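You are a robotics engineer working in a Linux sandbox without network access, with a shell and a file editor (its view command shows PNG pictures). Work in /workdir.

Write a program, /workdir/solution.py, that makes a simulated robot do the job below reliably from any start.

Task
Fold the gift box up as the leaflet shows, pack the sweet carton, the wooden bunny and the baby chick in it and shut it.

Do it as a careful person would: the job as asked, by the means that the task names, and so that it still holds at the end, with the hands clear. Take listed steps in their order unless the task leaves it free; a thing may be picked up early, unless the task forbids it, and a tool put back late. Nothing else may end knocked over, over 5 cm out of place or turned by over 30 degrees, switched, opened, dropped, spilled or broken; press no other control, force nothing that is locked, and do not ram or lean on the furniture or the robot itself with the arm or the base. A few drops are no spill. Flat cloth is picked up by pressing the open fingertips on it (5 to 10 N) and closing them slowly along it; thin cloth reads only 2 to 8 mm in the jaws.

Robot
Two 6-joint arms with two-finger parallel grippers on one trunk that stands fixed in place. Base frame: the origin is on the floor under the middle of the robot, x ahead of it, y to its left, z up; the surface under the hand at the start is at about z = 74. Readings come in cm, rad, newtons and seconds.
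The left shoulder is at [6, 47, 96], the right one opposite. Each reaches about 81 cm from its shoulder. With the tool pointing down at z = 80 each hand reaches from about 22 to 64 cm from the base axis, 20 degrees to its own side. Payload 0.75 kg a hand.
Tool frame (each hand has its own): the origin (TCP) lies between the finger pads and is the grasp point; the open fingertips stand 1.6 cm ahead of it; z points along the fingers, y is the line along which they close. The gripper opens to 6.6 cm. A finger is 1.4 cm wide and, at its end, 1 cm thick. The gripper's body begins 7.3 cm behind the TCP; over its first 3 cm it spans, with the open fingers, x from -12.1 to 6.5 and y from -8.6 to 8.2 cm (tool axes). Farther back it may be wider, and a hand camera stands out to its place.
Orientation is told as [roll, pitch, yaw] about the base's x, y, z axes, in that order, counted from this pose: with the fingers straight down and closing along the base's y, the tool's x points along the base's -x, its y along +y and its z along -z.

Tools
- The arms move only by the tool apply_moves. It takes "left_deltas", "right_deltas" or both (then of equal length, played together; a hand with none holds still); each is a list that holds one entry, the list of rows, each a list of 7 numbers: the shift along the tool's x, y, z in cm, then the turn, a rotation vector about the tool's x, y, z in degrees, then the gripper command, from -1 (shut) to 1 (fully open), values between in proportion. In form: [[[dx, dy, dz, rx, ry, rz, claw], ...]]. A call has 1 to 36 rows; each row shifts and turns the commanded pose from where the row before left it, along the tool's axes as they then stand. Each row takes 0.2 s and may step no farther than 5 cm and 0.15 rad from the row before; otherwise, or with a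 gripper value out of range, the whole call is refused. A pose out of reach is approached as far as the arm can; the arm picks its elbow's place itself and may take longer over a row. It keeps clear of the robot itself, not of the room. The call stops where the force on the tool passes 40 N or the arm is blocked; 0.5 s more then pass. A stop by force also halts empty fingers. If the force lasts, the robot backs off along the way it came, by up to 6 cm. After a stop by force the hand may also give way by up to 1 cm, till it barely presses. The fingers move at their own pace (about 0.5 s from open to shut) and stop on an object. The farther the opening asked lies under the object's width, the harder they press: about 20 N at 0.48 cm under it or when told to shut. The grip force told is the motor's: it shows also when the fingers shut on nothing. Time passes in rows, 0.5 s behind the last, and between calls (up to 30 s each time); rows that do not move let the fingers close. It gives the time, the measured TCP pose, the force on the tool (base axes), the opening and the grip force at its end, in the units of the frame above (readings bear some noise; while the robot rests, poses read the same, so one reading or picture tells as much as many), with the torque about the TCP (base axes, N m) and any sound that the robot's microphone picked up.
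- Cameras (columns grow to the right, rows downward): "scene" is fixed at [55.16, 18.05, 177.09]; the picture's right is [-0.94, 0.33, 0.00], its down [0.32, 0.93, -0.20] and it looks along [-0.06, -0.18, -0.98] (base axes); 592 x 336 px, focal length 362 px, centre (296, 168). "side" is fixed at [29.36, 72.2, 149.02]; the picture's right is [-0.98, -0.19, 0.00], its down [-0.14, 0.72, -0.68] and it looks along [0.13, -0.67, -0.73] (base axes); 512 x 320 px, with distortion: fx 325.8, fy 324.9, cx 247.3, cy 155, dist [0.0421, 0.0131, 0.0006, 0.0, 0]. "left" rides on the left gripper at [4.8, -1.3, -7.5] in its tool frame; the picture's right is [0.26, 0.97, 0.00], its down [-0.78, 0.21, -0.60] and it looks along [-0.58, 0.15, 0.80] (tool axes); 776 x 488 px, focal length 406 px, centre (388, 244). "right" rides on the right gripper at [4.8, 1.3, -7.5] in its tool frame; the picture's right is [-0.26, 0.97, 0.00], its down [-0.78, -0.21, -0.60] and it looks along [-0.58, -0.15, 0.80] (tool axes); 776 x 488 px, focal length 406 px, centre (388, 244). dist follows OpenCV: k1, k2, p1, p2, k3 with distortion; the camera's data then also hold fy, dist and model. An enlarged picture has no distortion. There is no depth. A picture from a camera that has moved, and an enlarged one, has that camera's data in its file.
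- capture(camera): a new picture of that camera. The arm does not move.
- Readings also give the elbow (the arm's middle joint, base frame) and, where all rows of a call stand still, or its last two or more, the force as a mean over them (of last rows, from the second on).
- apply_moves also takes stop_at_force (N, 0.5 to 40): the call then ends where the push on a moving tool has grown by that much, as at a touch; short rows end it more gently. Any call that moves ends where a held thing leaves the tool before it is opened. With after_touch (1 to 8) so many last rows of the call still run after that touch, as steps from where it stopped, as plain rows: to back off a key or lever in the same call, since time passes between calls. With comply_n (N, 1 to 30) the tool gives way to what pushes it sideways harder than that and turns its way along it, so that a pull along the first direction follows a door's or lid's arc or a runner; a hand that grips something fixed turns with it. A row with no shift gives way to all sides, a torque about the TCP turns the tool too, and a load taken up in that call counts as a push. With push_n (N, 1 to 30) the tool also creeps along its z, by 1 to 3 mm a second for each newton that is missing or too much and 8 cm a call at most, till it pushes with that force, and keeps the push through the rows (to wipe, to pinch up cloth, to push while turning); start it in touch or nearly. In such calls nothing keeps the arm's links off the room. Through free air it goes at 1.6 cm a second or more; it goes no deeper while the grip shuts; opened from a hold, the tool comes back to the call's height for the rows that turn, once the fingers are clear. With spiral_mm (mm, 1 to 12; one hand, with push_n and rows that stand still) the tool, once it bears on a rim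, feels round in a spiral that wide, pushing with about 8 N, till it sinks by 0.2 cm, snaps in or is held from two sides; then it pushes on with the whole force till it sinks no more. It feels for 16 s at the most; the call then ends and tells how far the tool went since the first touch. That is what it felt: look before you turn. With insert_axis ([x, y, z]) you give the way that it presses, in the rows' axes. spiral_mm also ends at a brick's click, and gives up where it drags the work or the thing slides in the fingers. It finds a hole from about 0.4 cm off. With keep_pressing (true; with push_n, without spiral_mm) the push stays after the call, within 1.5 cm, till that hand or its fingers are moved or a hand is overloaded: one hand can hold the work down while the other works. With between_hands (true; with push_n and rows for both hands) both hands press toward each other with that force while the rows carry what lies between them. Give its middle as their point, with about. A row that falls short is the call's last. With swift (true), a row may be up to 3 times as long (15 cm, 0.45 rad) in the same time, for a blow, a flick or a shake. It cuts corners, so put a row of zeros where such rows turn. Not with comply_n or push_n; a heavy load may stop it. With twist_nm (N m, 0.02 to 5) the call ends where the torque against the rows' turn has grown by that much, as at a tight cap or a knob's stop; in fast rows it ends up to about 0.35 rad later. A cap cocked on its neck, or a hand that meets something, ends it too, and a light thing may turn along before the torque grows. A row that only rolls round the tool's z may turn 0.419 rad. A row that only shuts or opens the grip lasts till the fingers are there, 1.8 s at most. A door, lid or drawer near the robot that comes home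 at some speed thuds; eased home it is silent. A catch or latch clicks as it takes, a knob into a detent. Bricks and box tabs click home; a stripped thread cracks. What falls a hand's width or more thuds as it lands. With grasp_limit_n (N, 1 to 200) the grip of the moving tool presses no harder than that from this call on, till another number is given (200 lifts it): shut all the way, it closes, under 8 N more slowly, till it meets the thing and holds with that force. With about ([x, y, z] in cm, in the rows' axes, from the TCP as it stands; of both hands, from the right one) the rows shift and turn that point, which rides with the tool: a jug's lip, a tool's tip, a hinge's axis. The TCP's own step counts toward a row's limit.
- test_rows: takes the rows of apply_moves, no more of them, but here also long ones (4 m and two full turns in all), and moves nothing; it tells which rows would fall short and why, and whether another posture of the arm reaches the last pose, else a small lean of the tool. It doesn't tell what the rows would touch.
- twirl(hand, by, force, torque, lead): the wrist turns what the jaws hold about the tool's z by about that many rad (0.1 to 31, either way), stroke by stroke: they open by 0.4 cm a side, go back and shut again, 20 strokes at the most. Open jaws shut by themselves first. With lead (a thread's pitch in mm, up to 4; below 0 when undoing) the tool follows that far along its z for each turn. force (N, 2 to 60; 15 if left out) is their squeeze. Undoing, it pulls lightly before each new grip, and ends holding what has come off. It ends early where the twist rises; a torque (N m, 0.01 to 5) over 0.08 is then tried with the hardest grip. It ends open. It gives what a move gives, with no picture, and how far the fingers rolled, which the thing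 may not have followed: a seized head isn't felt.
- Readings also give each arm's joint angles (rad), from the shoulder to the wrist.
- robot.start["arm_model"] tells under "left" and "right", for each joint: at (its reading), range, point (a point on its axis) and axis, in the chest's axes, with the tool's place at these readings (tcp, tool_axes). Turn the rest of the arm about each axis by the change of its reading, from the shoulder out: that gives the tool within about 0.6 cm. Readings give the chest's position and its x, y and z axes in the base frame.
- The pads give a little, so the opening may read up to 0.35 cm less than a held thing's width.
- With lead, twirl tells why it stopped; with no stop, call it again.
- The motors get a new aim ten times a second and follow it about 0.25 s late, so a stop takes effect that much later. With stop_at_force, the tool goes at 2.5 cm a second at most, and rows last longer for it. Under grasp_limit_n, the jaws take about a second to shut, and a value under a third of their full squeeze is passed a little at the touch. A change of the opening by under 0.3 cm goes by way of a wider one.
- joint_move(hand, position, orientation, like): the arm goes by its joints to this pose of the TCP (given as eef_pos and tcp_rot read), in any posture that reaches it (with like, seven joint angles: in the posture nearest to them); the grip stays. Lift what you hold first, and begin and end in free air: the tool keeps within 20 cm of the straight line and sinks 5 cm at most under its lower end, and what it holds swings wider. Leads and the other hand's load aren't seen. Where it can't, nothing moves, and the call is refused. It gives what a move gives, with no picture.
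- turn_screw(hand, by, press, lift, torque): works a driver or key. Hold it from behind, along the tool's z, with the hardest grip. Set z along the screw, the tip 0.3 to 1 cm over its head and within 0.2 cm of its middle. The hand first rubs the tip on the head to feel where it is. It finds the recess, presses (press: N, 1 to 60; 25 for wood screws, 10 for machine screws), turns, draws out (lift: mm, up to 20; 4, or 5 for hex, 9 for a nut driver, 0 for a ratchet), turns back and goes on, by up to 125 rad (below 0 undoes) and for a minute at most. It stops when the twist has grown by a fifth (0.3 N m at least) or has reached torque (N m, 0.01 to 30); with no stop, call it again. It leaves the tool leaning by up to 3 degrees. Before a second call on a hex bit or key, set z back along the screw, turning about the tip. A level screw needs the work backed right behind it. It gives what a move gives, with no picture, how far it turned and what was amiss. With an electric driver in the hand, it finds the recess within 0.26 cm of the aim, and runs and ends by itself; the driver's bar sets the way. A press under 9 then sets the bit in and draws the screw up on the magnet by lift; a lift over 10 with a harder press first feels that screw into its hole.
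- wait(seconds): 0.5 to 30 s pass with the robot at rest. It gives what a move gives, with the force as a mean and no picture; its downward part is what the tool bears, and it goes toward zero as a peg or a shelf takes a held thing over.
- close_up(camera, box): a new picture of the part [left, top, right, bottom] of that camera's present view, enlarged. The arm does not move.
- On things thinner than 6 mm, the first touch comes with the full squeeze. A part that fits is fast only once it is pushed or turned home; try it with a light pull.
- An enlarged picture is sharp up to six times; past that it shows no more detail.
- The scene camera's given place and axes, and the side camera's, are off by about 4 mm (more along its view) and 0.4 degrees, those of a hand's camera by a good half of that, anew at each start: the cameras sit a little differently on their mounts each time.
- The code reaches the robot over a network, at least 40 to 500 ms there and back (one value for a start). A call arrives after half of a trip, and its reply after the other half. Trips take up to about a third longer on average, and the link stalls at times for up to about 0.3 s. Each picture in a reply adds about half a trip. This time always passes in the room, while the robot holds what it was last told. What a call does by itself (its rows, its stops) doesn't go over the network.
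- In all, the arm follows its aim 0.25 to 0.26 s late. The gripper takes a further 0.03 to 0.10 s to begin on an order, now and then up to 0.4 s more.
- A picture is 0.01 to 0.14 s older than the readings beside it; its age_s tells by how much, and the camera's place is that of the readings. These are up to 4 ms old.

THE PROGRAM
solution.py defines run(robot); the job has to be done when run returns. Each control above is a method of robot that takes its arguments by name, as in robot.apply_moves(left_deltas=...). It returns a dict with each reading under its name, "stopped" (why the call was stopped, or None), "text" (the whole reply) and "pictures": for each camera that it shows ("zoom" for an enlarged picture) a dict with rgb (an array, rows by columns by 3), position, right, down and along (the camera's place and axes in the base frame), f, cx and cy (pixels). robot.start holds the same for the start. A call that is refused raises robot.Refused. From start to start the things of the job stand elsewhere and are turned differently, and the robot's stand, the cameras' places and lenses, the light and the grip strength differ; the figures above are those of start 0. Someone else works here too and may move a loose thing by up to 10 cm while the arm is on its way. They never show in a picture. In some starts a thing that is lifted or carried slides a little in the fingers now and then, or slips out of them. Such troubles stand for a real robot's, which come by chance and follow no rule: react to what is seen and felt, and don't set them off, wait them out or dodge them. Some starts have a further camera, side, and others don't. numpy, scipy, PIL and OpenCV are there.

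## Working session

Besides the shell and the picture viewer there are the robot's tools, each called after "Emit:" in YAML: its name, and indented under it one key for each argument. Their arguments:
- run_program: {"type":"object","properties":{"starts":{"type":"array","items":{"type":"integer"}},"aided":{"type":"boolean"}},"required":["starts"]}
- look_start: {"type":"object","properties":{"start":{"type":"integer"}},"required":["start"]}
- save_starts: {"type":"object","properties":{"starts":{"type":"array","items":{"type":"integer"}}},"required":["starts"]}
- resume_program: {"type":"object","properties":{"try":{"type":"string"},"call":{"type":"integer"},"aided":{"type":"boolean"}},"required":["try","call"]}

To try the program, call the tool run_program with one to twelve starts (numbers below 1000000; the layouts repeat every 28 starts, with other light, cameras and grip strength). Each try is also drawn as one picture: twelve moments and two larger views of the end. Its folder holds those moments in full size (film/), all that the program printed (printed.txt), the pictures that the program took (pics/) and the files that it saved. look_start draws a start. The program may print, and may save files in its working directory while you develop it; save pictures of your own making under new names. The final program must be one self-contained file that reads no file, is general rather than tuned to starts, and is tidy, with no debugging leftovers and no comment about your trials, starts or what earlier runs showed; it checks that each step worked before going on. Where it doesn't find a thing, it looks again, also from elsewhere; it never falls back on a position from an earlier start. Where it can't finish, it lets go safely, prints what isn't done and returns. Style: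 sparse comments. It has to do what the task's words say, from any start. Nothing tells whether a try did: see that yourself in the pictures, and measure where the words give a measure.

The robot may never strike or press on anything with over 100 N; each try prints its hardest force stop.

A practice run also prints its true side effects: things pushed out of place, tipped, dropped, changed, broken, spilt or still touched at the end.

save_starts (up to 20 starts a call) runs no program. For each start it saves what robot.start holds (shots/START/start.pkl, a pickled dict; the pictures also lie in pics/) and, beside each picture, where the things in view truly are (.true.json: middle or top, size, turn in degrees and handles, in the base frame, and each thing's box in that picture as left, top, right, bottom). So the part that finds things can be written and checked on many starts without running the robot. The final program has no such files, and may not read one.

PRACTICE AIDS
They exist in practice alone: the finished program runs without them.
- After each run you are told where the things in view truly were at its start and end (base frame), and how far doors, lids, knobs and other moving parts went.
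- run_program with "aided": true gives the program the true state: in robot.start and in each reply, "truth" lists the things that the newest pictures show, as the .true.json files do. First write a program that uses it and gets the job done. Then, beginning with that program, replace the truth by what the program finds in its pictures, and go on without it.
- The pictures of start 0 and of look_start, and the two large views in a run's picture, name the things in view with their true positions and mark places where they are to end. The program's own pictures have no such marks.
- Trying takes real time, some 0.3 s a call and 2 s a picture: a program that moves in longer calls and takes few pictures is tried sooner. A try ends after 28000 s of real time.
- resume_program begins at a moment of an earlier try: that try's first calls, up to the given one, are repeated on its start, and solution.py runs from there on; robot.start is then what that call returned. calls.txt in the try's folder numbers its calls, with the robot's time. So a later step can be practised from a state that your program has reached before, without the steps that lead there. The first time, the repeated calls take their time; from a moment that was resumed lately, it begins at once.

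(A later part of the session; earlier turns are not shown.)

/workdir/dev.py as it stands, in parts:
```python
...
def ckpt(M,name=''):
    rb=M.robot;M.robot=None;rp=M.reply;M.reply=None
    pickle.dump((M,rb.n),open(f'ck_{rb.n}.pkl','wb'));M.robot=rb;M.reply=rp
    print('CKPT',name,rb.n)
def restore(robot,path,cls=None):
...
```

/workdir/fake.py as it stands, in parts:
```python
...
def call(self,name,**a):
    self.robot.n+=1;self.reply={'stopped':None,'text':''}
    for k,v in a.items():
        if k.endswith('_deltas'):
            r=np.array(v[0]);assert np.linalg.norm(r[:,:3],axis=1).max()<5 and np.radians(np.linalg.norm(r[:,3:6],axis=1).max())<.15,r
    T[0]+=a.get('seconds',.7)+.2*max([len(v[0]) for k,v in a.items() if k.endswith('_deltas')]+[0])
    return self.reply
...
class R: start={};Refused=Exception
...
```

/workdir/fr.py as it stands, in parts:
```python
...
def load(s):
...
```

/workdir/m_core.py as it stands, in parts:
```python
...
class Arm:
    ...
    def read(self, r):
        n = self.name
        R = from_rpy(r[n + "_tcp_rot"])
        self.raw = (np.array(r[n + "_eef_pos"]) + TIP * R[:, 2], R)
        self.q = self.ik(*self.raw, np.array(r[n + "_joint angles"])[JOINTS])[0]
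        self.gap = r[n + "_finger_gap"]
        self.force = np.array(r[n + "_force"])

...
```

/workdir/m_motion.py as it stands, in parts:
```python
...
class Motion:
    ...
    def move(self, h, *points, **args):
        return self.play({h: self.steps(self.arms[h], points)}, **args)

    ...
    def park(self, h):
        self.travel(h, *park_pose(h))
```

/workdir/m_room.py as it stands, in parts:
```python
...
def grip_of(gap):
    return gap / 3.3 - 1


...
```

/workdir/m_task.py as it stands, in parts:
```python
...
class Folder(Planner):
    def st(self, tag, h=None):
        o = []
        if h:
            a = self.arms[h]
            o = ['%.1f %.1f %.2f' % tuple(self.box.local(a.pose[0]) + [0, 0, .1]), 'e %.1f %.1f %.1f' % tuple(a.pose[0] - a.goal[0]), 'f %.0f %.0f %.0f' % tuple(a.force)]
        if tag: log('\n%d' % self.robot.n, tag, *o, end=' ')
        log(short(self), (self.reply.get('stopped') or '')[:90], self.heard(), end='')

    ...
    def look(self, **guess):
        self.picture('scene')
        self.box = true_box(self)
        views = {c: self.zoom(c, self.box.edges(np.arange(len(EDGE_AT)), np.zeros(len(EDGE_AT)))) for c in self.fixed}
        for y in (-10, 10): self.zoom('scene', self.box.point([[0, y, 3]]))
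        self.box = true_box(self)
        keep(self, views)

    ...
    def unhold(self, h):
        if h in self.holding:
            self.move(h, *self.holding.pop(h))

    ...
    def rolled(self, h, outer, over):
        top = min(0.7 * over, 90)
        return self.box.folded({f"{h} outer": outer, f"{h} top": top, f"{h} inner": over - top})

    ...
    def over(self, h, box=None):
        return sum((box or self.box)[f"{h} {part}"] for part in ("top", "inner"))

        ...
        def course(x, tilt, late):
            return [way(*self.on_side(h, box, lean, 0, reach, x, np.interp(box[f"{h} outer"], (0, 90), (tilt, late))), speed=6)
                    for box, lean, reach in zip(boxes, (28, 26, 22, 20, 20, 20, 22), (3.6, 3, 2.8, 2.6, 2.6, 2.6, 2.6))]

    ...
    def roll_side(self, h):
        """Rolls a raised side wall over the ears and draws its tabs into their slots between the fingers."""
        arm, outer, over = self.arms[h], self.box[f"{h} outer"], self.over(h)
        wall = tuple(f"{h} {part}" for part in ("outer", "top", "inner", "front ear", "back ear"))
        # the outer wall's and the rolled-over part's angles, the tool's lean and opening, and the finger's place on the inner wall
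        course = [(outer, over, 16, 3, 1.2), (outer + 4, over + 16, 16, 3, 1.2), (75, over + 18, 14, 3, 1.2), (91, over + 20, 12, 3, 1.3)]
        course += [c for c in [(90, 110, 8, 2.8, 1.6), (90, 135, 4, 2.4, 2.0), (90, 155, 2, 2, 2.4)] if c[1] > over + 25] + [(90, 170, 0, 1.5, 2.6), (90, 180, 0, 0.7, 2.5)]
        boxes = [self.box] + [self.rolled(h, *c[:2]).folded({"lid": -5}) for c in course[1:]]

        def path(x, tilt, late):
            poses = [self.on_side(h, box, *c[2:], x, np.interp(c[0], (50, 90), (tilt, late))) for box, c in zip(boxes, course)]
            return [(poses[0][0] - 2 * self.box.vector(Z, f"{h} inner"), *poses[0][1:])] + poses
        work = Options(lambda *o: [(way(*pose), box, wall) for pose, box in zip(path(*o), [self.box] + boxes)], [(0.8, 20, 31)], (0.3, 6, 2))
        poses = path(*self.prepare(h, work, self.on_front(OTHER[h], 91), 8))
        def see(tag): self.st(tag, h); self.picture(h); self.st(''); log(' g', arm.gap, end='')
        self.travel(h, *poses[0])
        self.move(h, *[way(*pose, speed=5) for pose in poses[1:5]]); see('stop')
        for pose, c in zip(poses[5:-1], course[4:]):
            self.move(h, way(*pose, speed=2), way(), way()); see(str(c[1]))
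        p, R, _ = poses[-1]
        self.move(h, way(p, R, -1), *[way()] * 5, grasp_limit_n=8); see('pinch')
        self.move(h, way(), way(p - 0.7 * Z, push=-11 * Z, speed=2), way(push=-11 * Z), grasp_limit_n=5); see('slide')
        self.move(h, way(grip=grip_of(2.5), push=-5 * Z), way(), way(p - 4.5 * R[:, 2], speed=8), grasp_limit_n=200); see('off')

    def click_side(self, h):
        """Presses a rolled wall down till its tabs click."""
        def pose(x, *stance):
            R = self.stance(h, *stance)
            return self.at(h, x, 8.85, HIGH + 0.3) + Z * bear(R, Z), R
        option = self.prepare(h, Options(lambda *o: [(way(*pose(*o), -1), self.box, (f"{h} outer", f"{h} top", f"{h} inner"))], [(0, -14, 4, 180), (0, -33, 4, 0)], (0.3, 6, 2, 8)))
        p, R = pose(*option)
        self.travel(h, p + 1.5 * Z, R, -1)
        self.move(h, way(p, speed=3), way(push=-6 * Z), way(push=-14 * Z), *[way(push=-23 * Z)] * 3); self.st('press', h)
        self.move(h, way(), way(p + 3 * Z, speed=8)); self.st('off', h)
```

```bash
cd /workdir && cat m_vision.py m_cal.py why.py sheet.py lg; ./lg 200
```

```text
from m_box import *

# ---------------------------------------------------------------- pictures


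def sample(image, uv, outside=0.0):
    return map_coordinates(image, [uv[..., 1] - 0.5, uv[..., 0] - 0.5], order=1, cval=outside)


class View:
    def __init__(self, picture, pose=None):
        self.rgb = picture["rgb"]
        self.f, self.centre = picture["f"], np.array([picture["cx"], picture["cy"]])
        self.size = np.array(self.rgb.shape[1::-1])
        self.p, self.R = pose or told_pose(picture)
        smooth = cv2.GaussianBlur(self.rgb.astype(np.float32), (0, 0), 0.8)
        r, g, b = np.moveaxis(smooth, 2, 0)
        self.smooth = smooth
        self.magenta = r + b - 2 * g
        self.light = np.log(g + 8)
        lr, lb = np.log((r + 6) / (g + 6)), np.log((b + 6) / (g + 6))
        self.pink = ((lr + lb > 0.17) & (lr > 0.1) & (r > 45)).astype(np.float32)
        self.wood = ((lb < -0.13) & (lr + lb < 0.1) & (r > 50)).astype(np.float32)

    def project(self, P, pose=None):
        p, R = pose or (self.p, self.R)
        d = (np.asarray(P, float) - p) @ R
        return self.centre + self.f * d[..., :2] / np.maximum(d[..., 2:], 0.1)

    def rays(self, uv):
        d = (np.asarray(uv, float) - self.centre) / self.f
        return np.concatenate([d, np.ones_like(d[..., :1])], -1) @ self.R.T

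    def on_level(self, uv, z):
        d = self.rays(uv)
        return self.p + d * (z - self.p[2]) / d[..., 2:]


def told_pose(picture):
    axes = np.column_stack([picture["right"], picture["down"], picture["along"]])
    return np.array(picture["position"], float), Rotation.from_matrix(axes).as_matrix()


def shifted(pose, d):
    return pose[0] + d[:3], rot(d[3:]) @ pose[1]


def find_blank(view):
    """Matches the flat blank's shape to the pink on the table. Gives the box and the share of it that is seen."""
    cells = 2
    gx, gy = np.meshgrid(np.arange(-20, 100, 1 / cells), np.arange(-70, 80, 1 / cells), indexing="ij")
    uv = view.project(np.dstack([gx, gy, np.full(gx.shape, TABLE + CARD)]))
    pink, wood = sample(view.pink, uv), sample(view.wood, uv)
    tx, ty = np.meshgrid(*[np.arange(-30 * cells, 30 * cells + 1) / cells] * 2, indexing="ij")
    best = (-np.inf,)
    for yaw in range(-180, 180, 3):
        c, s = np.cos(np.radians(yaw)), np.sin(np.radians(yaw))
        shape = (label_at(c * tx + s * ty, c * ty - s * tx) >= 0).astype(np.float32)
        score = cv2.matchTemplate(pink - wood, shape, cv2.TM_CCORR) / shape.sum()
        i, j = np.unravel_index(score.argmax(), score.shape)
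        if score[i, j] > best[0]:
            best = (score[i, j], gx[i, j] + 30, gy[i, j] + 30, yaw)
    return flat_box(*best[1:]), best[0]


def seen_edges(view, box):
    """The box's edge points in sight: index, side of the card, pixel, outward normal, what lies beyond."""
    k = np.arange(len(EDGE_AT))
    R = box.R[EDGE_PANEL]
    P = box.edges(k, np.zeros(len(k)))
    along, out = np.einsum("nij,nj->ni", R, EDGE_ALONG), np.einsum("nij,nj->ni", R, EDGE_OUT)
    u = view.project(P)
    t = view.project(P + 0.01 * along) - u
    n = unit(np.c_[t[:, 1], -t[:, 0]] + 1e-12)
    n *= np.where(((view.project(P + 0.01 * out) - u) * n).sum(1) < 0, -1, 1)[:, None]
    lift = CARD / 2 * np.sign(((view.project(P + 0.01 * R[:, :, 2]) - u) * n).sum(1))
    lift = np.where(LIFT, lift, CARD / 2 * np.sign(((view.p - P) * R[:, :, 2]).sum(1)))
    depth = (P - view.p) @ view.R[:, 2]
    reach = (0.3 * view.f / np.maximum(depth, 1))[:, None]
    first = box.cast(view.p, view.rays(u - 0.3 * reach * n))[1]
    inside = box.cast(view.p, view.rays(u - reach * n))[0]
    beyond = box.cast(view.p, view.rays(u + reach * n))[0]
    ok = (depth > 3) & (first > depth - 0.5) & (inside >= 0) & (u > 4).all(1) & (u < view.size - 4).all(1)
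    ok &= np.linalg.norm(t, axis=1) > 0.3 * 0.01 * view.f / np.maximum(depth, 1)
    k, lift = k[ok], lift[ok]
    return k, lift, view.project(box.edges(k, lift)), n[ok], beyond[ok]


LIFT = True


def nearest_step(strength, t, reach):
    """Where along each line the strongest step lies, near ones preferred."""
    j = (strength * np.exp(-0.5 * (t / reach) ** 2)).argmax(1)
    w = np.where(np.abs(np.arange(len(t)) - j[:, None]) <= 2, np.maximum(strength, 0) ** 2, 0)
    return w @ t / (w.sum(1) + 1e-9), strength[np.arange(len(j)), j] > 0


def outline_points(view, u, n, reach, beyond):
    t = np.arange(-reach - 3, reach + 3.01, 0.5)
    line = u[:, None] + n[:, None] * t[:, None]
    pink, other, m = sample(view.pink, line), sample(beyond, line), sample(view.magenta, line)
    strength = np.where((pink[:, :-12] > 0.9) & (other[:, 12:] > 0.9), m[:, 4:-8] - m[:, 8:-4], 0)
    d, ok = nearest_step(strength, t[6:-6], reach)
    return u + n * d[:, None], ok


def locate_camera(view, box, search):
    """Fits the camera's pose to the flat blank. Gives the pose and its covariance, or None."""
    told = (view.p, view.R)
    d = np.zeros(6)
    flat = np.flatnonzero(label_at(*(EDGE_AT + 0.9 * EDGE_OUT).T[:2]) < 0)
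    if search:
        score = cv2.GaussianBlur(view.pink - view.wood, (0, 0), 4)
        inner, outer = (box.point(EDGE_AT[flat[::2]] + s * EDGE_OUT[flat[::2]]) for s in (-0.9, 0.9))
        shifts = np.stack(np.meshgrid(*[np.arange(-search, search + 1, 5)] * 2), -1).reshape(-1, 1, 2)
        best = -np.inf
        for roll in np.radians(np.arange(-10, 11, 2.5)):
            for ahead in (-2, 0, 2):
                trial = np.r_[ahead * view.R[:, 2], roll * view.R[:, 2]]
                pose = shifted(told, trial)
                s = (sample(score, view.project(inner, pose) + shifts) - sample(score, view.project(outer, pose) + shifts)).sum(1)
                if s.max() > best:
                    best, (du, dv) = s.max(), shifts[s.argmax(), 0] / view.f
                    d = trial + np.r_[0, 0, 0, dv * view.R[:, 0] - du * view.R[:, 1]]
    for reach in (20, 16, 12, 8, 5, 3, 3):
        view.p, view.R = shifted(told, d)
        k, lift, u, n, _ = seen_edges(view, box)
        target, ok = outline_points(view, u, n, reach, view.wood)
        ok &= np.isin(k, flat)
        if ok.sum() < 40:
            return None
        P, target, n = box.edges(k[ok], lift[ok]), target[ok], n[ok]
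        fit = least_squares(lambda d: np.r_[((view.project(P, shifted(told, d)) - target) * n).sum(1), 0.1 * d[:3]],
                            d, loss="cauchy", f_scale=max(0.5, reach / 6))
        d = fit.x
    if np.median(np.abs(fit.fun)) > 0.5 or np.percentile(np.abs(fit.fun), 85) > 1.2:
        return None
    view.p, view.R = shifted(told, d)
    view.quality = (int(ok.sum()), np.median(np.abs(fit.fun)).round(3))
    return (view.p, view.R), 0.4 ** 2 * np.linalg.inv(fit.jac.T @ fit.jac)
from m_vision import *
from m_motion import *

# ---------------------------------------------------------------- calibration



def pose_error(a, b):
    return np.r_[a[0] - b[0], cv2.Rodrigues(a[1] @ b[1].T)[0].ravel()]


def adjust(arms, fixed, sightings):
    """Fits the joints' offsets, the cameras' mounts and the blank's places to camera poses seen in the blank's frame.

    A sighting is (camera, joint readings, number of the blank's place, box as assumed, pose, covariance)."""
    places = sorted({s[2] for s in sightings})
    first = [next(s[3] for s in sightings if s[2] == k).state[:3] for k in places]
    cameras = list(HANDS) + list(fixed)
    noise = np.diag([0.03] * 3 + [0.001] * 3) ** 2
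    whiten = [np.linalg.inv(np.linalg.cholesky(s[5] + noise)) for s in sightings]
    spread = np.r_[np.tile([0.02, 0.02, 0.03, 0.06, 0.06, 0.06], 2), np.tile([0.15] * 3 + [0.004] * 3, 2),
                   np.tile([0.5] * 3 + [0.007] * 3, len(fixed)), np.tile([5, 5, 10], len(places))]

    def parts(x):
        x = x * spread
        n = 12 + 6 * len(cameras)
        return dict(zip(HANDS, x[:12].reshape(2, 6))), dict(zip(cameras, x[12:n].reshape(-1, 6))), x[n:].reshape(-1, 3) + first

    def residuals(x):
        offsets, mounts, blanks = parts(x)
        out = []
        for (name, q, k, box, seen, _), W in zip(sightings, whiten):
            if name in arms:
                p, R = arms[name].fk(q + offsets[name])
                mount = shifted(arms[name].told_mount, mounts[name])
                p, R = p + R @ mount[0], R @ mount[1]
            else:
                p, R = shifted(fixed[name], mounts[name])
            bx, by, yaw = blanks[places.index(k)]
            back = turn(Z, box.state[2] - yaw)
            out.append(W @ pose_error((back @ (p - [bx, by, 0]) + [*box.state[:2], 0], back @ R), seen))
        return np.r_[np.concatenate(out), x]

    fit = least_squares(residuals, np.zeros(len(spread)))
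    fit = least_squares(residuals, fit.x, loss="soft_l1", f_scale=2.0)
    offsets, mounts, blanks = parts(fit.x)
    for h, arm in arms.items():
        arm.offset = offsets[h]
        arm.mount = shifted(arm.told_mount, mounts[h])
    misses = np.linalg.norm(fit.fun[:6 * len(sightings)].reshape(-1, 6), axis=1)
    return {name: shifted(fixed[name], mounts[name]) for name in fixed}, flat_box(*blanks[-1]), misses, mounts


class Eyes(Motion):
    def __init__(self, robot):
        super().__init__(robot)
        self.told = {name: told_pose(pic) for name, pic in robot.start["pictures"].items() if name not in HANDS}
        self.lenses = {name: View(robot.start["pictures"][name]) for name in self.told}
        self.fixed = dict(self.told)
        self.sightings = []
        self.place = 0
        self.box = None

    def picture(self, name):
        pic = self.call("capture", camera=name)["pictures"][name]
        return View(pic, self.arms[name].camera() if name in HANDS else self.fixed[name])

    def zoom(self, name, points, margin=6):
        """An enlarged picture of a fixed camera that holds these points, or None if they are out of its view."""
        lens = self.lenses[name]
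        uv = lens.project(points, self.fixed[name])
        lo, hi = uv.min(0) - margin, uv.max(0) + margin
        span = lens.size * np.clip(((hi - lo) / lens.size).max(), 1 / 6, 1)
        if ((lo + hi) / 2 < 0).any() or ((lo + hi) / 2 > lens.size).any():
            return None
        lo = np.clip((lo + hi - span) / 2, 0, lens.size - span)
        pic = self.call("close_up", camera=name, box=[int(round(v)) for v in (*lo, *(lo + span))])["pictures"]["zoom"]
        return View(pic, self.fixed[name])

    def park_pose(self, h):
        return np.array([29, SIDE[h] * 50, 100.0]), turn(Z, -SIDE[h] * 20) @ DOWN

    def sight(self, name):
        view = self.picture(name) if name in HANDS else self.zoom(name, self.box.point(EDGE_AT))
        found = view and locate_camera(view, self.box, 100 if name in HANDS else 20)
        if found:
            self.sightings.append((name, self.arms[name].q.copy() if name in HANDS else None, self.place, self.box, *found))
        return bool(found)

    def viewpoint(self, h, yaw, lean, roll, distance):
        """A pose from which the hand's camera looks at the blank's middle."""
        arm, s = self.arms[h], SIDE[h]
        R = turn(Z, -s * yaw) @ turn(Y, -lean) @ turn(X, -s * roll) @ DOWN
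        aim = R @ arm.mount[1] @ unit([0, -0.15, 1])
        p = self.box.point([5, 0, 0]) - distance * aim - R @ arm.mount[0]
        return p + Z * max(0, TABLE + 12 - p[2]), R, 1.0

    def calibrate(self):
        for h in HANDS:
            arm = self.arms[h]
            for spec in ((45, -10, 0, 33), (10, -15, 25, 33), (45, 10, 15, 30), (85, 5, -10, 33), (110, -15, -25, 33), (60, -25, -25, 30), (30, -20, -15, 36), (0, 5, 30, 30)):
                p, R, g = self.viewpoint(h, *spec)
                if arm.ik(p, R, arm.q + arm.offset)[1] > 0.01 or np.linalg.norm(p - 19.5 * R[:, 2] - arm.points[1]) > 58:
                    print('skip', h, spec)
                    continue
                self.move(**{h: [(p, R, g)]})
                print(h, spec, p, self.sight(h), arm.pose[0] - arm.goal[0], (arm.q - arm.q_goal) * 1000, arm.lead * 1000)
            self.move(**{h: [self.park_pose(h)]})
        self.fixed, self.box, misses, mounts = adjust(self.arms, self.told, self.sightings)
        print(misses, self.box.state[:3], [np.degrees(a.offset) for a in self.arms.values()], {k: (v[:3], np.degrees(v[3:])) for k, v in mounts.items()})
"""patch Planner.choose so that it prints what limits the room"""
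import m_task,os
from m_task import *
oc=Planner.choose
def who(self,arm,p,R,grip,box,touched):
    e=arm.posture(p,R)[2];c=box_cloud(box,touched)
    cs={n:clearance(arm,p,R,grip,c[SPOT_PANEL==i],e) for i,n in enumerate(NAMES)}
    cs['env']=clearance(arm,p,R,grip,self.things,e)-.001
    w=min(cs,key=cs.get);return '%.1f%s'%(cs[w],w.replace('left ','l').replace('right ','r').replace(' ','')) if cs[w]<1.1 else ''
def es(arm,q,miss,*_):
    if miss>.02: return ' X%.1f'%miss
    lim=np.minimum(q-arm.limits[:,0],arm.limits[:,1]-q)
    return (' L%d'%lim.argmin() if lim.min()<.27 else '')+(' q2=%.2f'%q[2] if q[2]<.5 else '')+(' S%.2f'%q[4] if abs(q[4])<.27 else '')
def explain(self,h,stages,held):
    arm=self.arms[h];other=self.arms[OTHER[h]];o=[];rest=(*other.goal,other.grip);head=''
    if held:
        rest,borne=held[0][:3],held[1];head='H'+es(other,*other.posture(*rest[:2]))
    for pt,box,touched in stages:
        if not pt: o.append('h:'+(who(self,other,*rest,box,borne) if held else ''));continue
        p,R,grip=pt[:3]
        q,miss,e=arm.posture(p,R)
        c=clearance(arm,p,R,grip,arm_cloud(other,*rest),e);w=who(self,arm,p,R,grip,box,touched)
        hw=who(self,other,*rest,box,borne) if held else ''
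        o.append(w+es(arm,q,miss)+(' %.1farm'%c if c<1.1 and c<clearance(arm,p,R,grip,self.things,e) else '')+(' H:'+hw if hw else ''))
    print('      ',head,'|'.join(o))
def choose(self,h,work,hold=None,**k):
    a,b,r=oc(self,h,work,hold,tries=int(os.environ.get('TRIES',250)))
    if r<1: explain(self,h,work.plan(*a),hold and hold.plan(*b))
    return a,b,r
Planner.choose=choose
import glob,cv2,numpy as np,sys
# sheet.py run pattern first [n] [cols] [w]
d=glob.glob(f'/workdir/runs/{sys.argv[1]}*')[0];pats=sys.argv[2].split(',');first=int(sys.argv[3])
n=int(sys.argv[4]) if len(sys.argv)>4 else 6;c=int(sys.argv[5]) if len(sys.argv)>5 else 3;w=int(sys.argv[6]) if len(sys.argv)>6 else 500
f=sorted(glob.glob(d+'/pics/*.png'),key=lambda x:int(x.split('/')[-1].split('_')[0]))
f=[x for x in f if any(p in x.split('/')[-1] for p in pats)]
sel=f[first:][:n];print([x.split('/')[-1][:-4] for x in sel],len(f))
im=[cv2.resize(cv2.imread(x),(w,w*5//8),interpolation=cv2.INTER_AREA) for x in sel]
while len(im)%c: im.append(im[-1]*0)
cv2.imwrite('/workdir/v/a.png',np.vstack([np.hstack(im[i:i+c]) for i in range(0,len(im),c)]))
#!/bin/bash
d=$(ls -d /workdir/runs/* | tail -1); n=$(basename $d | cut -c1-3)
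for r in /workdir/runs/${n}_*; do echo $r; cat $r/log.txt | cut -c1-${1:-220}; done; date +%T
/workdir/runs/057_start5

252 start LFE86 LBE82 box(41.6 8.9 74.1 -7 t0)     chose left [ -0.1   0.    2.2  34.6 -90. ] room 1.3 score -0.0

254 hold -5.0 -2.1 3.88 e 0.3 0.1 0.2 f -0 1 8 Fr91 Ba84 Li4 RFE90 RBE90 RO90 RT88 RI91 box(42.0 8.9 74.2 -8 t1)  
260 down 0.5 23.8 0.24 e 0.1 -0.1 0.2 f -2 1 9   
261 met 0.4 22.5 0.23 e -0.0 -0.0 -0.0 f -2 6 7   
262 caught 0.3 22.3 0.23 e -0.1 -0.2 -0.0 f -2 5 4   
264 62 0.1 18.9 4.74 e -0.4 -0.2 -0.2 f -0 1 -2 LO9 LT26 LI22  
266 off 0.2 24.6 2.43 e -0.3 0.0 -0.1 f 0 -0 1 LT11 LI8  
271 look      chose left [-0.3  2.  20.8] room 1.1 score -0.1

275 up -0.3 6.6 7.14 e -0.1 -0.1 0.0 f -2 3 2 LFE89 LBE88 LO84 LT68 LI21  
276 off -0.5 15.5 6.45 e -0.2 -0.0 -0.2 f -1 -0 1 LFE87 LBE82 LO40 LT37 LI10  
281 look      chose left [ 0.4 16.3 25.6] room 0.8 score -0.4

283 stop 0.5 9.7 6.93 e 0.1 0.2 -0.0 f -2 4 2 LFE90 LBE90 LO90 LT52 LI12     g 2.97
285 110 0.7 8.8 6.13 e 0.3 0.0 0.2 f -2 2 3 LT84 LI16     g 2.97
287 135 0.7 8.1 5.38 e 0.2 -0.3 0.3 f -2 3 4 LT92 LI30     g 2.58
289 155 0.5 8.0 4.42 e 0.0 -0.4 0.3 f -3 1 3 LT94 LI48     g 2.21
291 170 0.5 8.4 3.81 e 0.1 -0.3 0.2 f -2 2 1 LT90 LI73     g 1.48
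293 pinch 0.5 8.4 3.73 e 0.0 -0.4 0.1 f -2 0 8 LI75     g 1.25
295 slide 0.5 8.4 3.00 e -0.0 -0.4 0.1 f 3 -4 10 LT94 LI73     g 1.42
297 off -1.7 8.9 7.48 e -0.2 0.1 -0.2 f 2 -2 -2 LFE88 LBE85 LO64 LT59 LI43     g 2.52
303 look      chose left [ 0.4 15.4 24.4] room 0.8 score -0.6

305 stop 1.0 9.6 6.25 e 0.7 0.6 0.7 f -8 8 16 LFE91 LO68 LT68 LI41  LFE89   g 3.08
307 135 1.0 7.6 6.48 e 0.5 -0.8 1.4 f -6 4 16 LBE90 LO90 LT56     g 2.35
309 155 0.5 8.1 4.31 e 0.0 -0.3 0.2 f -2 1 2 LO88 LT83 LI68     g 1.98
311 170 0.5 8.3 3.83 e -0.0 -0.4 0.2 f -2 0 2 LT94 LI70     g 1.5
313 pinch 0.5 8.3 3.80 e -0.0 -0.5 0.2 f -1 -2 6 LT92 LI75     g 1.23
315 slide 0.4 8.3 3.01 e -0.1 -0.5 0.1 f 3 -4 11      g 1.39
317 off -1.5 8.9 7.57 e -0.1 0.1 -0.1 f 2 -3 -3 LBE85 LO62 LT58 LI44     g 2.52
323 look   
14:20:30
```

```bash
cd /workdir && cat runs/056_start5/log.txt | cut -c1-200; ls runs/057_start5 runs/057_start5/pics | head -80
```

```text
217 start Fr91 Ba85 Li5 LFE86 LBE82 RFE93 RT5 RI13 box(41.6 8.9 74.1 -6 t0)     chose right [ 0.8  0.  31.   0. ] room 1.2 score -0.0

219 entry 0.9 -20.1 2.33 e 0.1 -0.3 0.1 f -1 -2 -2 RBE91 RT14 RI27  RO86 RT62 RI58  
221 (90, 150) 0.9 -8.2 3.62 e 0.1 -0.0 0.3 f -2 -4 2 RO88 RT80 RI65    
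223 (90, 172) 0.9 -8.7 3.60 e 0.1 0.0 0.2 f -1 -3 2 RFE90 RT88 RI79  
225 pinch 0.8 -9.1 3.68 e -0.0 -0.3 0.1 f 3 5 -4 RT72 RI108     g 0.58
227 slide 0.5 -9.1 2.07 e -0.4 -0.2 -0.6 f 3 0 7 RT87 RI94     g 0.67
229 off -1.5 -9.0 7.43 e -0.0 -0.2 -0.0 f 2 6 -2      g 2.48
235 look      chose right [  0. -33.   4.   0.] room 1.7 score 0.0

238 press 0.0 -9.1 6.73 e 0.0 -0.2 -0.0 f 2 0 28 RT89 RI91  heard: click, click
239 off 0.2 -9.0 9.84 e 0.2 -0.2 0.1 f 1 0 -2   
247 end      chose left [ -0.1   0.    2.2  34.6 -90. ] room 1.3 score -0.0

249 hold -5.0 -2.1 3.85 e 0.3 0.1 0.1 f -0 -1 12 box(42.0 8.8 74.1 -8 t0)  
252 down 0.4 23.7 0.24 e -0.0 -0.1 0.2 f -4 3 9   
253 met 0.4 22.1 0.24 e -0.0 -0.4 0.0 f 0 6 1   
254 caught 0.4 22.1 0.23 e 0.0 0.0 -0.0 f -2 7 2   
256 62 0.4 18.9 5.09 e 0.0 0.1 0.1 f -1 4 1 LT18 LI44  
258 off 0.2 24.5 2.45 e -0.2 -0.1 -0.1 f -0 -1 2 LT5 LI23  
263 look      chose left [-0.1  0.8 22.1  0. ] room 0.4 score -1.6

265 entry 0.1 19.0 2.89 e 0.1 0.1 0.1 f 0 1 -3 LO4 LT11 LI34  LFE90 LBE90 LO90 LT18 LI101  
267 (90, 150) -0.1 7.9 3.45 e -0.0 -0.3 0.2 f -2 2 2 LI129    
269 (90, 172) -0.2 8.4 3.42 e -0.2 -0.4 0.0 f -1 1 -0 LT30 LI133  
271 pinch -0.2 8.8 3.38 e -0.1 -0.0 -0.2 f 3 -4 -7 LT52 LI127     g 0.58
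273 slide -0.5 8.8 2.22 e -0.4 0.0 -0.5 f 2 -3 4 LT54 LI125     g 0.68
275 off -1.8 8.8 7.66 e -0.1 -0.0 -0.1 f 2 -2 -2 LBE84 LO60 LT28 LI76     g 2.48
281 look      chose left [ 0.2  0.2 23.2  0. ] room 0.5 score -1.1

283 entry -0.0 13.2 6.46 e -0.3 0.1 -0.2 f -0 -0 1 LFE88 LBE82 LO51 LI73  LBE128 LO77 LT30 LI84  
285 (90, 150) 1.4 7.5 5.61 e 1.1 -0.8 2.3 f -9 12 23 LO81 LT-2 LI114 box(42.5 8.5 74.1 -9 t0)    
287 (90, 172) 1.6 7.5 5.70 e 1.2 -1.4 2.3 f -5 6 19 LI112  
289 pinch 1.7 8.0 5.94 e 1.3 -1.0 2.3 f 3 -1 10 LBE121 LO78 LT8 LI105     g 3.91
291 slide 1.7 7.9 5.87 e 1.3 -1.1 3.2 f -8 7 34 LBE124     g 3.87
293 off -1.6 8.8 7.68 e -0.1 -0.0 -0.1 f 3 -3 -2 LBE89 LO66 LT10 LI89     g 2.5
299 look   
runs/057_start5:
calls.pkl
calls.txt
ck_281.pkl
ck_323.pkl
film
film.png
log.txt
look_0252.pkl
look_0271.pkl
look_0281.pkl
look_0303.pkl
look_0323.pkl
moves.pkl
pics
printed.txt
solution.py

runs/057_start5/pics:
291_zoom.json
291_zoom.png
292_scene.json
292_scene.png
293_zoom.json
293_zoom.png
294_zoom.json
294_zoom.png
295_zoom.json
295_zoom.png
296_zoom.json
296_zoom.png
308_scene.json
308_scene.png
311_scene.json
311_scene.png
312_zoom.json
312_zoom.png
313_zoom.json
313_zoom.png
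314_zoom.json
314_zoom.png
315_zoom.json
315_zoom.png
319_left.json
319_left.png
321_scene.json
321_scene.png
322_zoom.json
322_zoom.png
323_zoom.json
323_zoom.png
324_zoom.json
324_zoom.png
325_zoom.json
325_zoom.png
328_left.json
328_left.png
330_left.json
330_left.png
332_left.json
332_left.png
334_left.json
334_left.png
336_left.json
336_left.png
338_left.json
338_left.png
340_left.json
340_left.png
342_left.json
342_left.png
343_scene.json
343_scene.png
344_zoom.json
344_zoom.png
345_zoom.json
345_zoom.png
346_zoom.json
346_zoom.png
347_zoom.json
```

```bash
cd /workdir && python - <<'E'
import re
s=open('m_task.py').read()
old=s[s.index("        p, R, _ = poses[-1]\n"):s.index("    def click_side")]
new='''        p, R, _ = poses[-1]
        self.call("wait", seconds=3)
        for lift in (0.3, 0.7, 1.2):
            self.move(h, way(p + lift * Z, R, -1, speed=1), *[way()] * 5, grasp_limit_n=10); see('pinch')
            if arm.gap < 0.8:
                break
        self.move(h, way(), way(), way(p - 0.9 * Z, push=-6 * Z, speed=2), way(push=-6 * Z), grasp_limit_n=3); see('slide')
        self.move(h, way(grip=grip_of(2.5), push=-3 * Z), way(), way(p - 4.5 * R[:, 2], speed=8), grasp_limit_n=200); see('off')

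'''
s=s.replace(old,new)
s=s.replace('''        boxes = [self.box] + [self.rolled(h, *c[:2])''','''        if over > 75:
            course[:4] = [(a, over + b, 20, 2.3, 1.8) for a, b in ((outer, 0), (outer + 4, 4), (80, 6), (91, 10))]
        boxes = [self.box] + [self.rolled(h, *c[:2])''')
open('m_task.py','w').write(s)
E
cat > solution.py <<'E'
import sys; sys.path.insert(0,'/workdir')
from m_task import *
@wrap
def run(robot,H):
    M=H['M']=restore(robot,'057_start5/ck_281.pkl',Folder)
    M.look();M.st('start')
    for h in HANDS[:1]:
        for i in range(2):
            M.roll_side(h);M.look(**{h+'_inner':90,h+'_top':90,h+'_outer':90});M.st('look')
            if M.over(h)>170: break
        else: return
        M.click_side(h)
        M.unhold(OTHER[h]);M.park('left');M.park('right');M.look();M.st('end');ckpt(M)
E
python fake.py | grep -v clr
```

```text
   chose left [ 0.4 16.3 25.6] room 0.8 score -0.4
        |||||||||
 g 0.0   chose left [  0. -33.   4.   0.] room 1.6 score 0.0
CKPT  298
CKPT end 298
time [37.8]
```

Emit:
resume_program:
  try: "057_start5"
  call: 281
  aided: true

```text
start 5: the program ran to its end; ended at 607 s after 42 calls; force stops 0; side effects: none; picture: runs/058_start5/film.png
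truly, at the start (base frame, cm): gift box middle [34.9, 8.1, 74.1], turned -87.0 degrees; sweet carton middle [54.2, -16.2, 75.5], turned -12.0 degrees; gift box inside top [35.3, 8.1, 74.2], turned -87.0 degrees; wooden bunny middle [52.9, -24.3, 75.3], turned -102.0 degrees; baby chick middle [50.8, -32.0, 76.1], turned -12.0 degrees; gift box right inner wall middle [35.8, -10.4, 74.1], turned to 0.0 degrees (shut 90.0, open 0.0); gift box right wall top middle [35.6, -7.2, 74.1], turned to 0.0 degrees (shut 90.0, open 0.0); gift box right outer wall middle [35.5, -4.0, 74.1], turned to -0.0 degrees (shut 90.0, open 0.0); gift tray middle [52.5, -24.0, 74.5], turned -12.0 degrees; gift box right back ear middle [43.6, -2.7, 74.1], turned to 0.0 degrees (shut 90.0, open 0.0); gift box right front ear middle [27.2, -3.5, 74.1], turned to -0.0 degrees (shut 90.0, open 0.0); gift box front wall middle [26.6, 7.7, 74.1], turned to 0.0 degrees (shut 90.0, open 0.0); gift box right lid wing middle [52.1, -1.6, 74.1], turned to 0.0 degrees (shut 90.0, open 0.0); gift box left front ear middle [26.2, 18.9, 74.1], turned to -0.0 degrees (shut 90.0, open 0.0); gift box left outer wall middle [34.3, 20.2, 74.1], turned to -0.0 degrees (shut 90.0, open 0.0); gift box back wall middle [43.2, 8.5, 74.1], turned to -0.0 degrees (shut 90.0, open 0.0)
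truly, at the end (base frame, cm): gift box middle [42.0, 8.9, 74.1], turned -98.0 degrees; sweet carton middle [54.2, -16.2, 75.5], turned -12.0 degrees; gift box inside top [42.4, 8.8, 74.2], turned -98.0 degrees; wooden bunny middle [52.9, -24.3, 75.3], turned -102.0 degrees; baby chick middle [50.8, -32.0, 76.1], turned -12.0 degrees; blue t-shirt middle [36.0, -68.8, 76.3]; gift box left lid wing middle [49.5, 18.5, 85.4], turned to 0.0 degrees (shut 90.0, open 0.0); gift box left wall top middle [43.2, 17.7, 80.1], turned to 89.5 degrees (shut 90.0, open 0.0); gift box left front ear middle [40.2, 18.1, 76.9], turned to 89.5 degrees (shut 90.0, open 0.0); checked napkin middle [56.5, -65.1, 75.5]; gift box left outer wall middle [43.2, 17.9, 77.1], turned to 89.6 degrees (shut 90.0, open 0.0); gift box left inner wall middle [43.1, 17.4, 77.2], turned to 90.7 degrees (shut 90.0, open 0.0); gift box left back ear middle [46.4, 17.2, 77.2], turned to 89.4 degrees (shut 90.0, open 0.0); gift tray middle [52.5, -24.0, 74.5], turned -12.0 degrees
truly, parts that move: gift box right inner wall turns from 90 (shut) to 0 (open) degrees: 0 at the start, 0 to 91.1 on the way, 91.1 at the end; gift box right wall top turns from 90 (shut) to 0 (open) degrees: 0 at the start, 0 to 88.3 on the way, 88.2 at the end; gift box right outer wall turns from 90 (shut) to 0 (open) degrees: -0 at the start, -0 to 89.5 on the way, 89.5 at the end; gift box right back ear turns from 90 (shut) to 0 (open) degrees: 0 at the start, 0 to 89.5 on the way, 89.5 at the end; gift box right front ear turns from 90 (shut) to 0 (open) degrees: -0 at the start, -0 to -0 on the way, -0 at the end; gift box front wall turns from 90 (shut) to 0 (open) degrees: 0 at the start, 0 to 91 on the way, 90.2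 at the end; gift box right lid wing turns from 90 (shut) to 0 (open) degrees: 0 at the start, 0 to 0.1 on the way, 0.1 at the end; gift box left front ear turns from 90 (shut) to 0 (open) degrees: -0 at the start, -0 to 90 on the way, 89.5 at the end
CKPT  323
CKPT end 323
```

```bash
cd /workdir && ./lg 200
```

```text
/workdir/runs/058_start5

286 start Fr90 Ba84 Li4 LFE87 LBE82 LO40 LT37 LI10 RBE90 RO90 RT88 RI91 box(42.0 8.8 74.1 -8 t0)     chose left [ 0.4 16.3 25.6] room 0.8 score -0.4

288 stop 0.5 9.7 6.92 e 0.1 0.2 -0.0 f -2 3 2 LFE90 LBE90 LO90 LT51 LI12     g 2.98
290 110 0.7 8.9 6.13 e 0.3 0.1 0.2 f -2 3 4 LT85 LI17     g 2.98
292 135 0.7 8.2 5.41 e 0.2 -0.2 0.4 f -1 4 4 LT92 LI29     g 2.63
294 155 0.5 8.0 4.39 e 0.1 -0.4 0.2 f -2 2 3 LT94 LI49     g 2.2
296 170 0.5 8.4 3.76 e 0.0 -0.4 0.1 f -2 2 2 LT89 LI74     g 1.5
299 pinch 0.4 8.6 3.80 e -0.0 -0.2 -0.1 f 3 -4 -5 LT77 LI95     g 0.93
301 pinch 0.3 8.8 3.92 e -0.1 -0.0 -0.4 f 3 -3 -8 LT71 LI109     g 0.59
303 slide 0.3 8.8 2.50 e -0.1 0.0 -0.2 f 2 -2 6 LT90 LI91  heard: click, click   g 0.73
305 off -1.6 8.8 7.50 e -0.1 -0.0 -0.2 f 2 -3 -2      g 2.51
311 look      chose left [  0. -33.   4.   0.] room 1.6 score 0.0

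314 press -0.1 9.0 6.57 e -0.1 0.2 -0.2 f 4 -2 23   
315 off -0.1 9.0 9.71 e -0.0 0.2 -0.0 f 0 0 -2   
323 end   
14:26:54
```

```bash
cd /workdir; python sheet.py 058 scene,zoom -5 4 2 760; cat > /tmp/items.py <<'E'
import json,glob,numpy as np
for s in range(28):
    T={}
    for f in glob.glob(f'/workdir/shots/{s}/pics/*.true.json'):
        d=json.load(open(f))
        for t in (d if isinstance(d,list) else d.get('things',d)):
            T[t['name']]=t
    o=[]
    for n in ('gift box','gift tray','sweet carton','wooden bunny','baby chick'):
        t=T.get(n)
        o.append('%s(%.0f %.0f %4.0f)'%(n.split()[1][:2],*t['centre'][:2],t['yaw']+90*(n=='gift box')) if t else n+'?')
    oth=['%s(%.0f %.0f)'%(n[-10:],*t['centre'][:2]) for n,t in T.items() if not n.startswith('gift') and n not in('sweet carton','wooden bunny','baby chick') and 'centre' in t]
    print(s,*o,*oth)
E
python /tmp/items.py
```

```text
['366_scene', '367_zoom', '368_zoom', '369_zoom'] 16
0 bo(37 21   -6) tr(50 -18  -46) ca(56 -12  -46) bu(51 -18 -136) ch(45 -23  -46)
1 bo(32 13  -12) tr(39 -25  -67) ca(46 -22  -67) bu(39 -26 -157) ch(32 -28  -67)
2 bo(28 2  -25) tr(35 -30  -64) ca(42 -27  -64) bu(35 -31 -154) ch(27 -34  -64)
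3 bo(32 3  -15) gift tray? ca(41 -27   18) bu(44 -34  -72) ch(46 -42   18)
4 bo(37 14   -1) gift tray? ca(62 -23 -143) bu(56 -17  127) ch(52 -10 -143)
5 bo(35 8    3) tr(52 -24  -12) ca(54 -16  -12) bu(53 -24 -102) ch(51 -32  -12)
6 bo(26 3   -4) gift tray? ca(38 -34  155) bu(41 -26   65) ch(45 -19  155)
7 bo(38 16   -8) tr(48 -30   90) ca(40 -30   90) bu(49 -30    0) ch(57 -30   90)
8 bo(26 3  -20) tr(42 -24  135) ca(36 -30  135) bu(42 -23   45) ch(48 -18  135) ked napkin(46 -60)
9 bo(36 11  -17) gift tray? ca(51 -23   -4) bu(51 -31  -94) ch(50 -39   -4)
10 bo(31 11   31) tr(39 -29  -10) ca(41 -21  -10) bu(40 -29 -100) ch(38 -37  -10) ked napkin(46 -60)
11 bo(31 10   -9) tr(34 -26 -173) ca(35 -34 -173) bu(33 -26   97) ch(33 -18 -173)
12 bo(38 20    5) gift tray? ca(47 -23  102) bu(55 -21   12) ch(62 -20  102)
13 bo(34 16   14) gift tray? ca(30 -26  126) bu(36 -21   36) ch(43 -16  126)
14 bo(28 5  -22) tr(44 -24   20) ca(42 -17   20) bu(45 -25  -70) ch(47 -32   20)
15 bo(30 15   16) gift tray? ca(53 2   -3) bu(53 -7  -93) ch(52 -15   -3)
16 bo(34 8  -23) gift tray? ca(44 -38   95) bu(52 -37    5) ch(60 -36   95)
17 bo(33 6   20) gift tray? ca(48 -32  -92) bu(39 -32  178) ch(31 -31  -92)
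18 bo(25 9  -27) tr(35 -25  -73) ca(43 -22  -73) bu(35 -25 -163) ch(28 -27  -73)
19 bo(34 10   22) tr(48 -23 -167) ca(50 -31 -167) bu(47 -23  103) ch(46 -15 -167)
20 bo(26 13  -10) tr(40 -20   93) ca(32 -20   93) bu(40 -19    3) ch(48 -19   93)
21 bo(33 18  -10) tr(43 -15 -123) ca(50 -20 -123) bu(43 -16  147) ch(36 -11 -123)
22 bo(38 11    7) tr(41 -30  -16) ca(43 -22  -16) bu(41 -30 -106) ch(39 -38  -16)
23 bo(37 17    8) gift tray? ca(30 -20   83) bu(38 -21   -7) ch(46 -22   83)
24 bo(37 12  -24) tr(50 -21  -98) ca(58 -22  -98) bu(50 -21  172) ch(42 -20  -98)
25 bo(36 19   24) tr(40 -27  113) ca(32 -30  113) bu(40 -26   23) ch(47 -23  113)
26 bo(33 20  -11) tr(46 -16   95) ca(38 -16   95) bu(46 -15    5) ch(54 -15   95)
27 bo(24 16    9) tr(52 -28  114) ca(44 -32  114) bu(52 -28   24) ch(59 -25  114)
```

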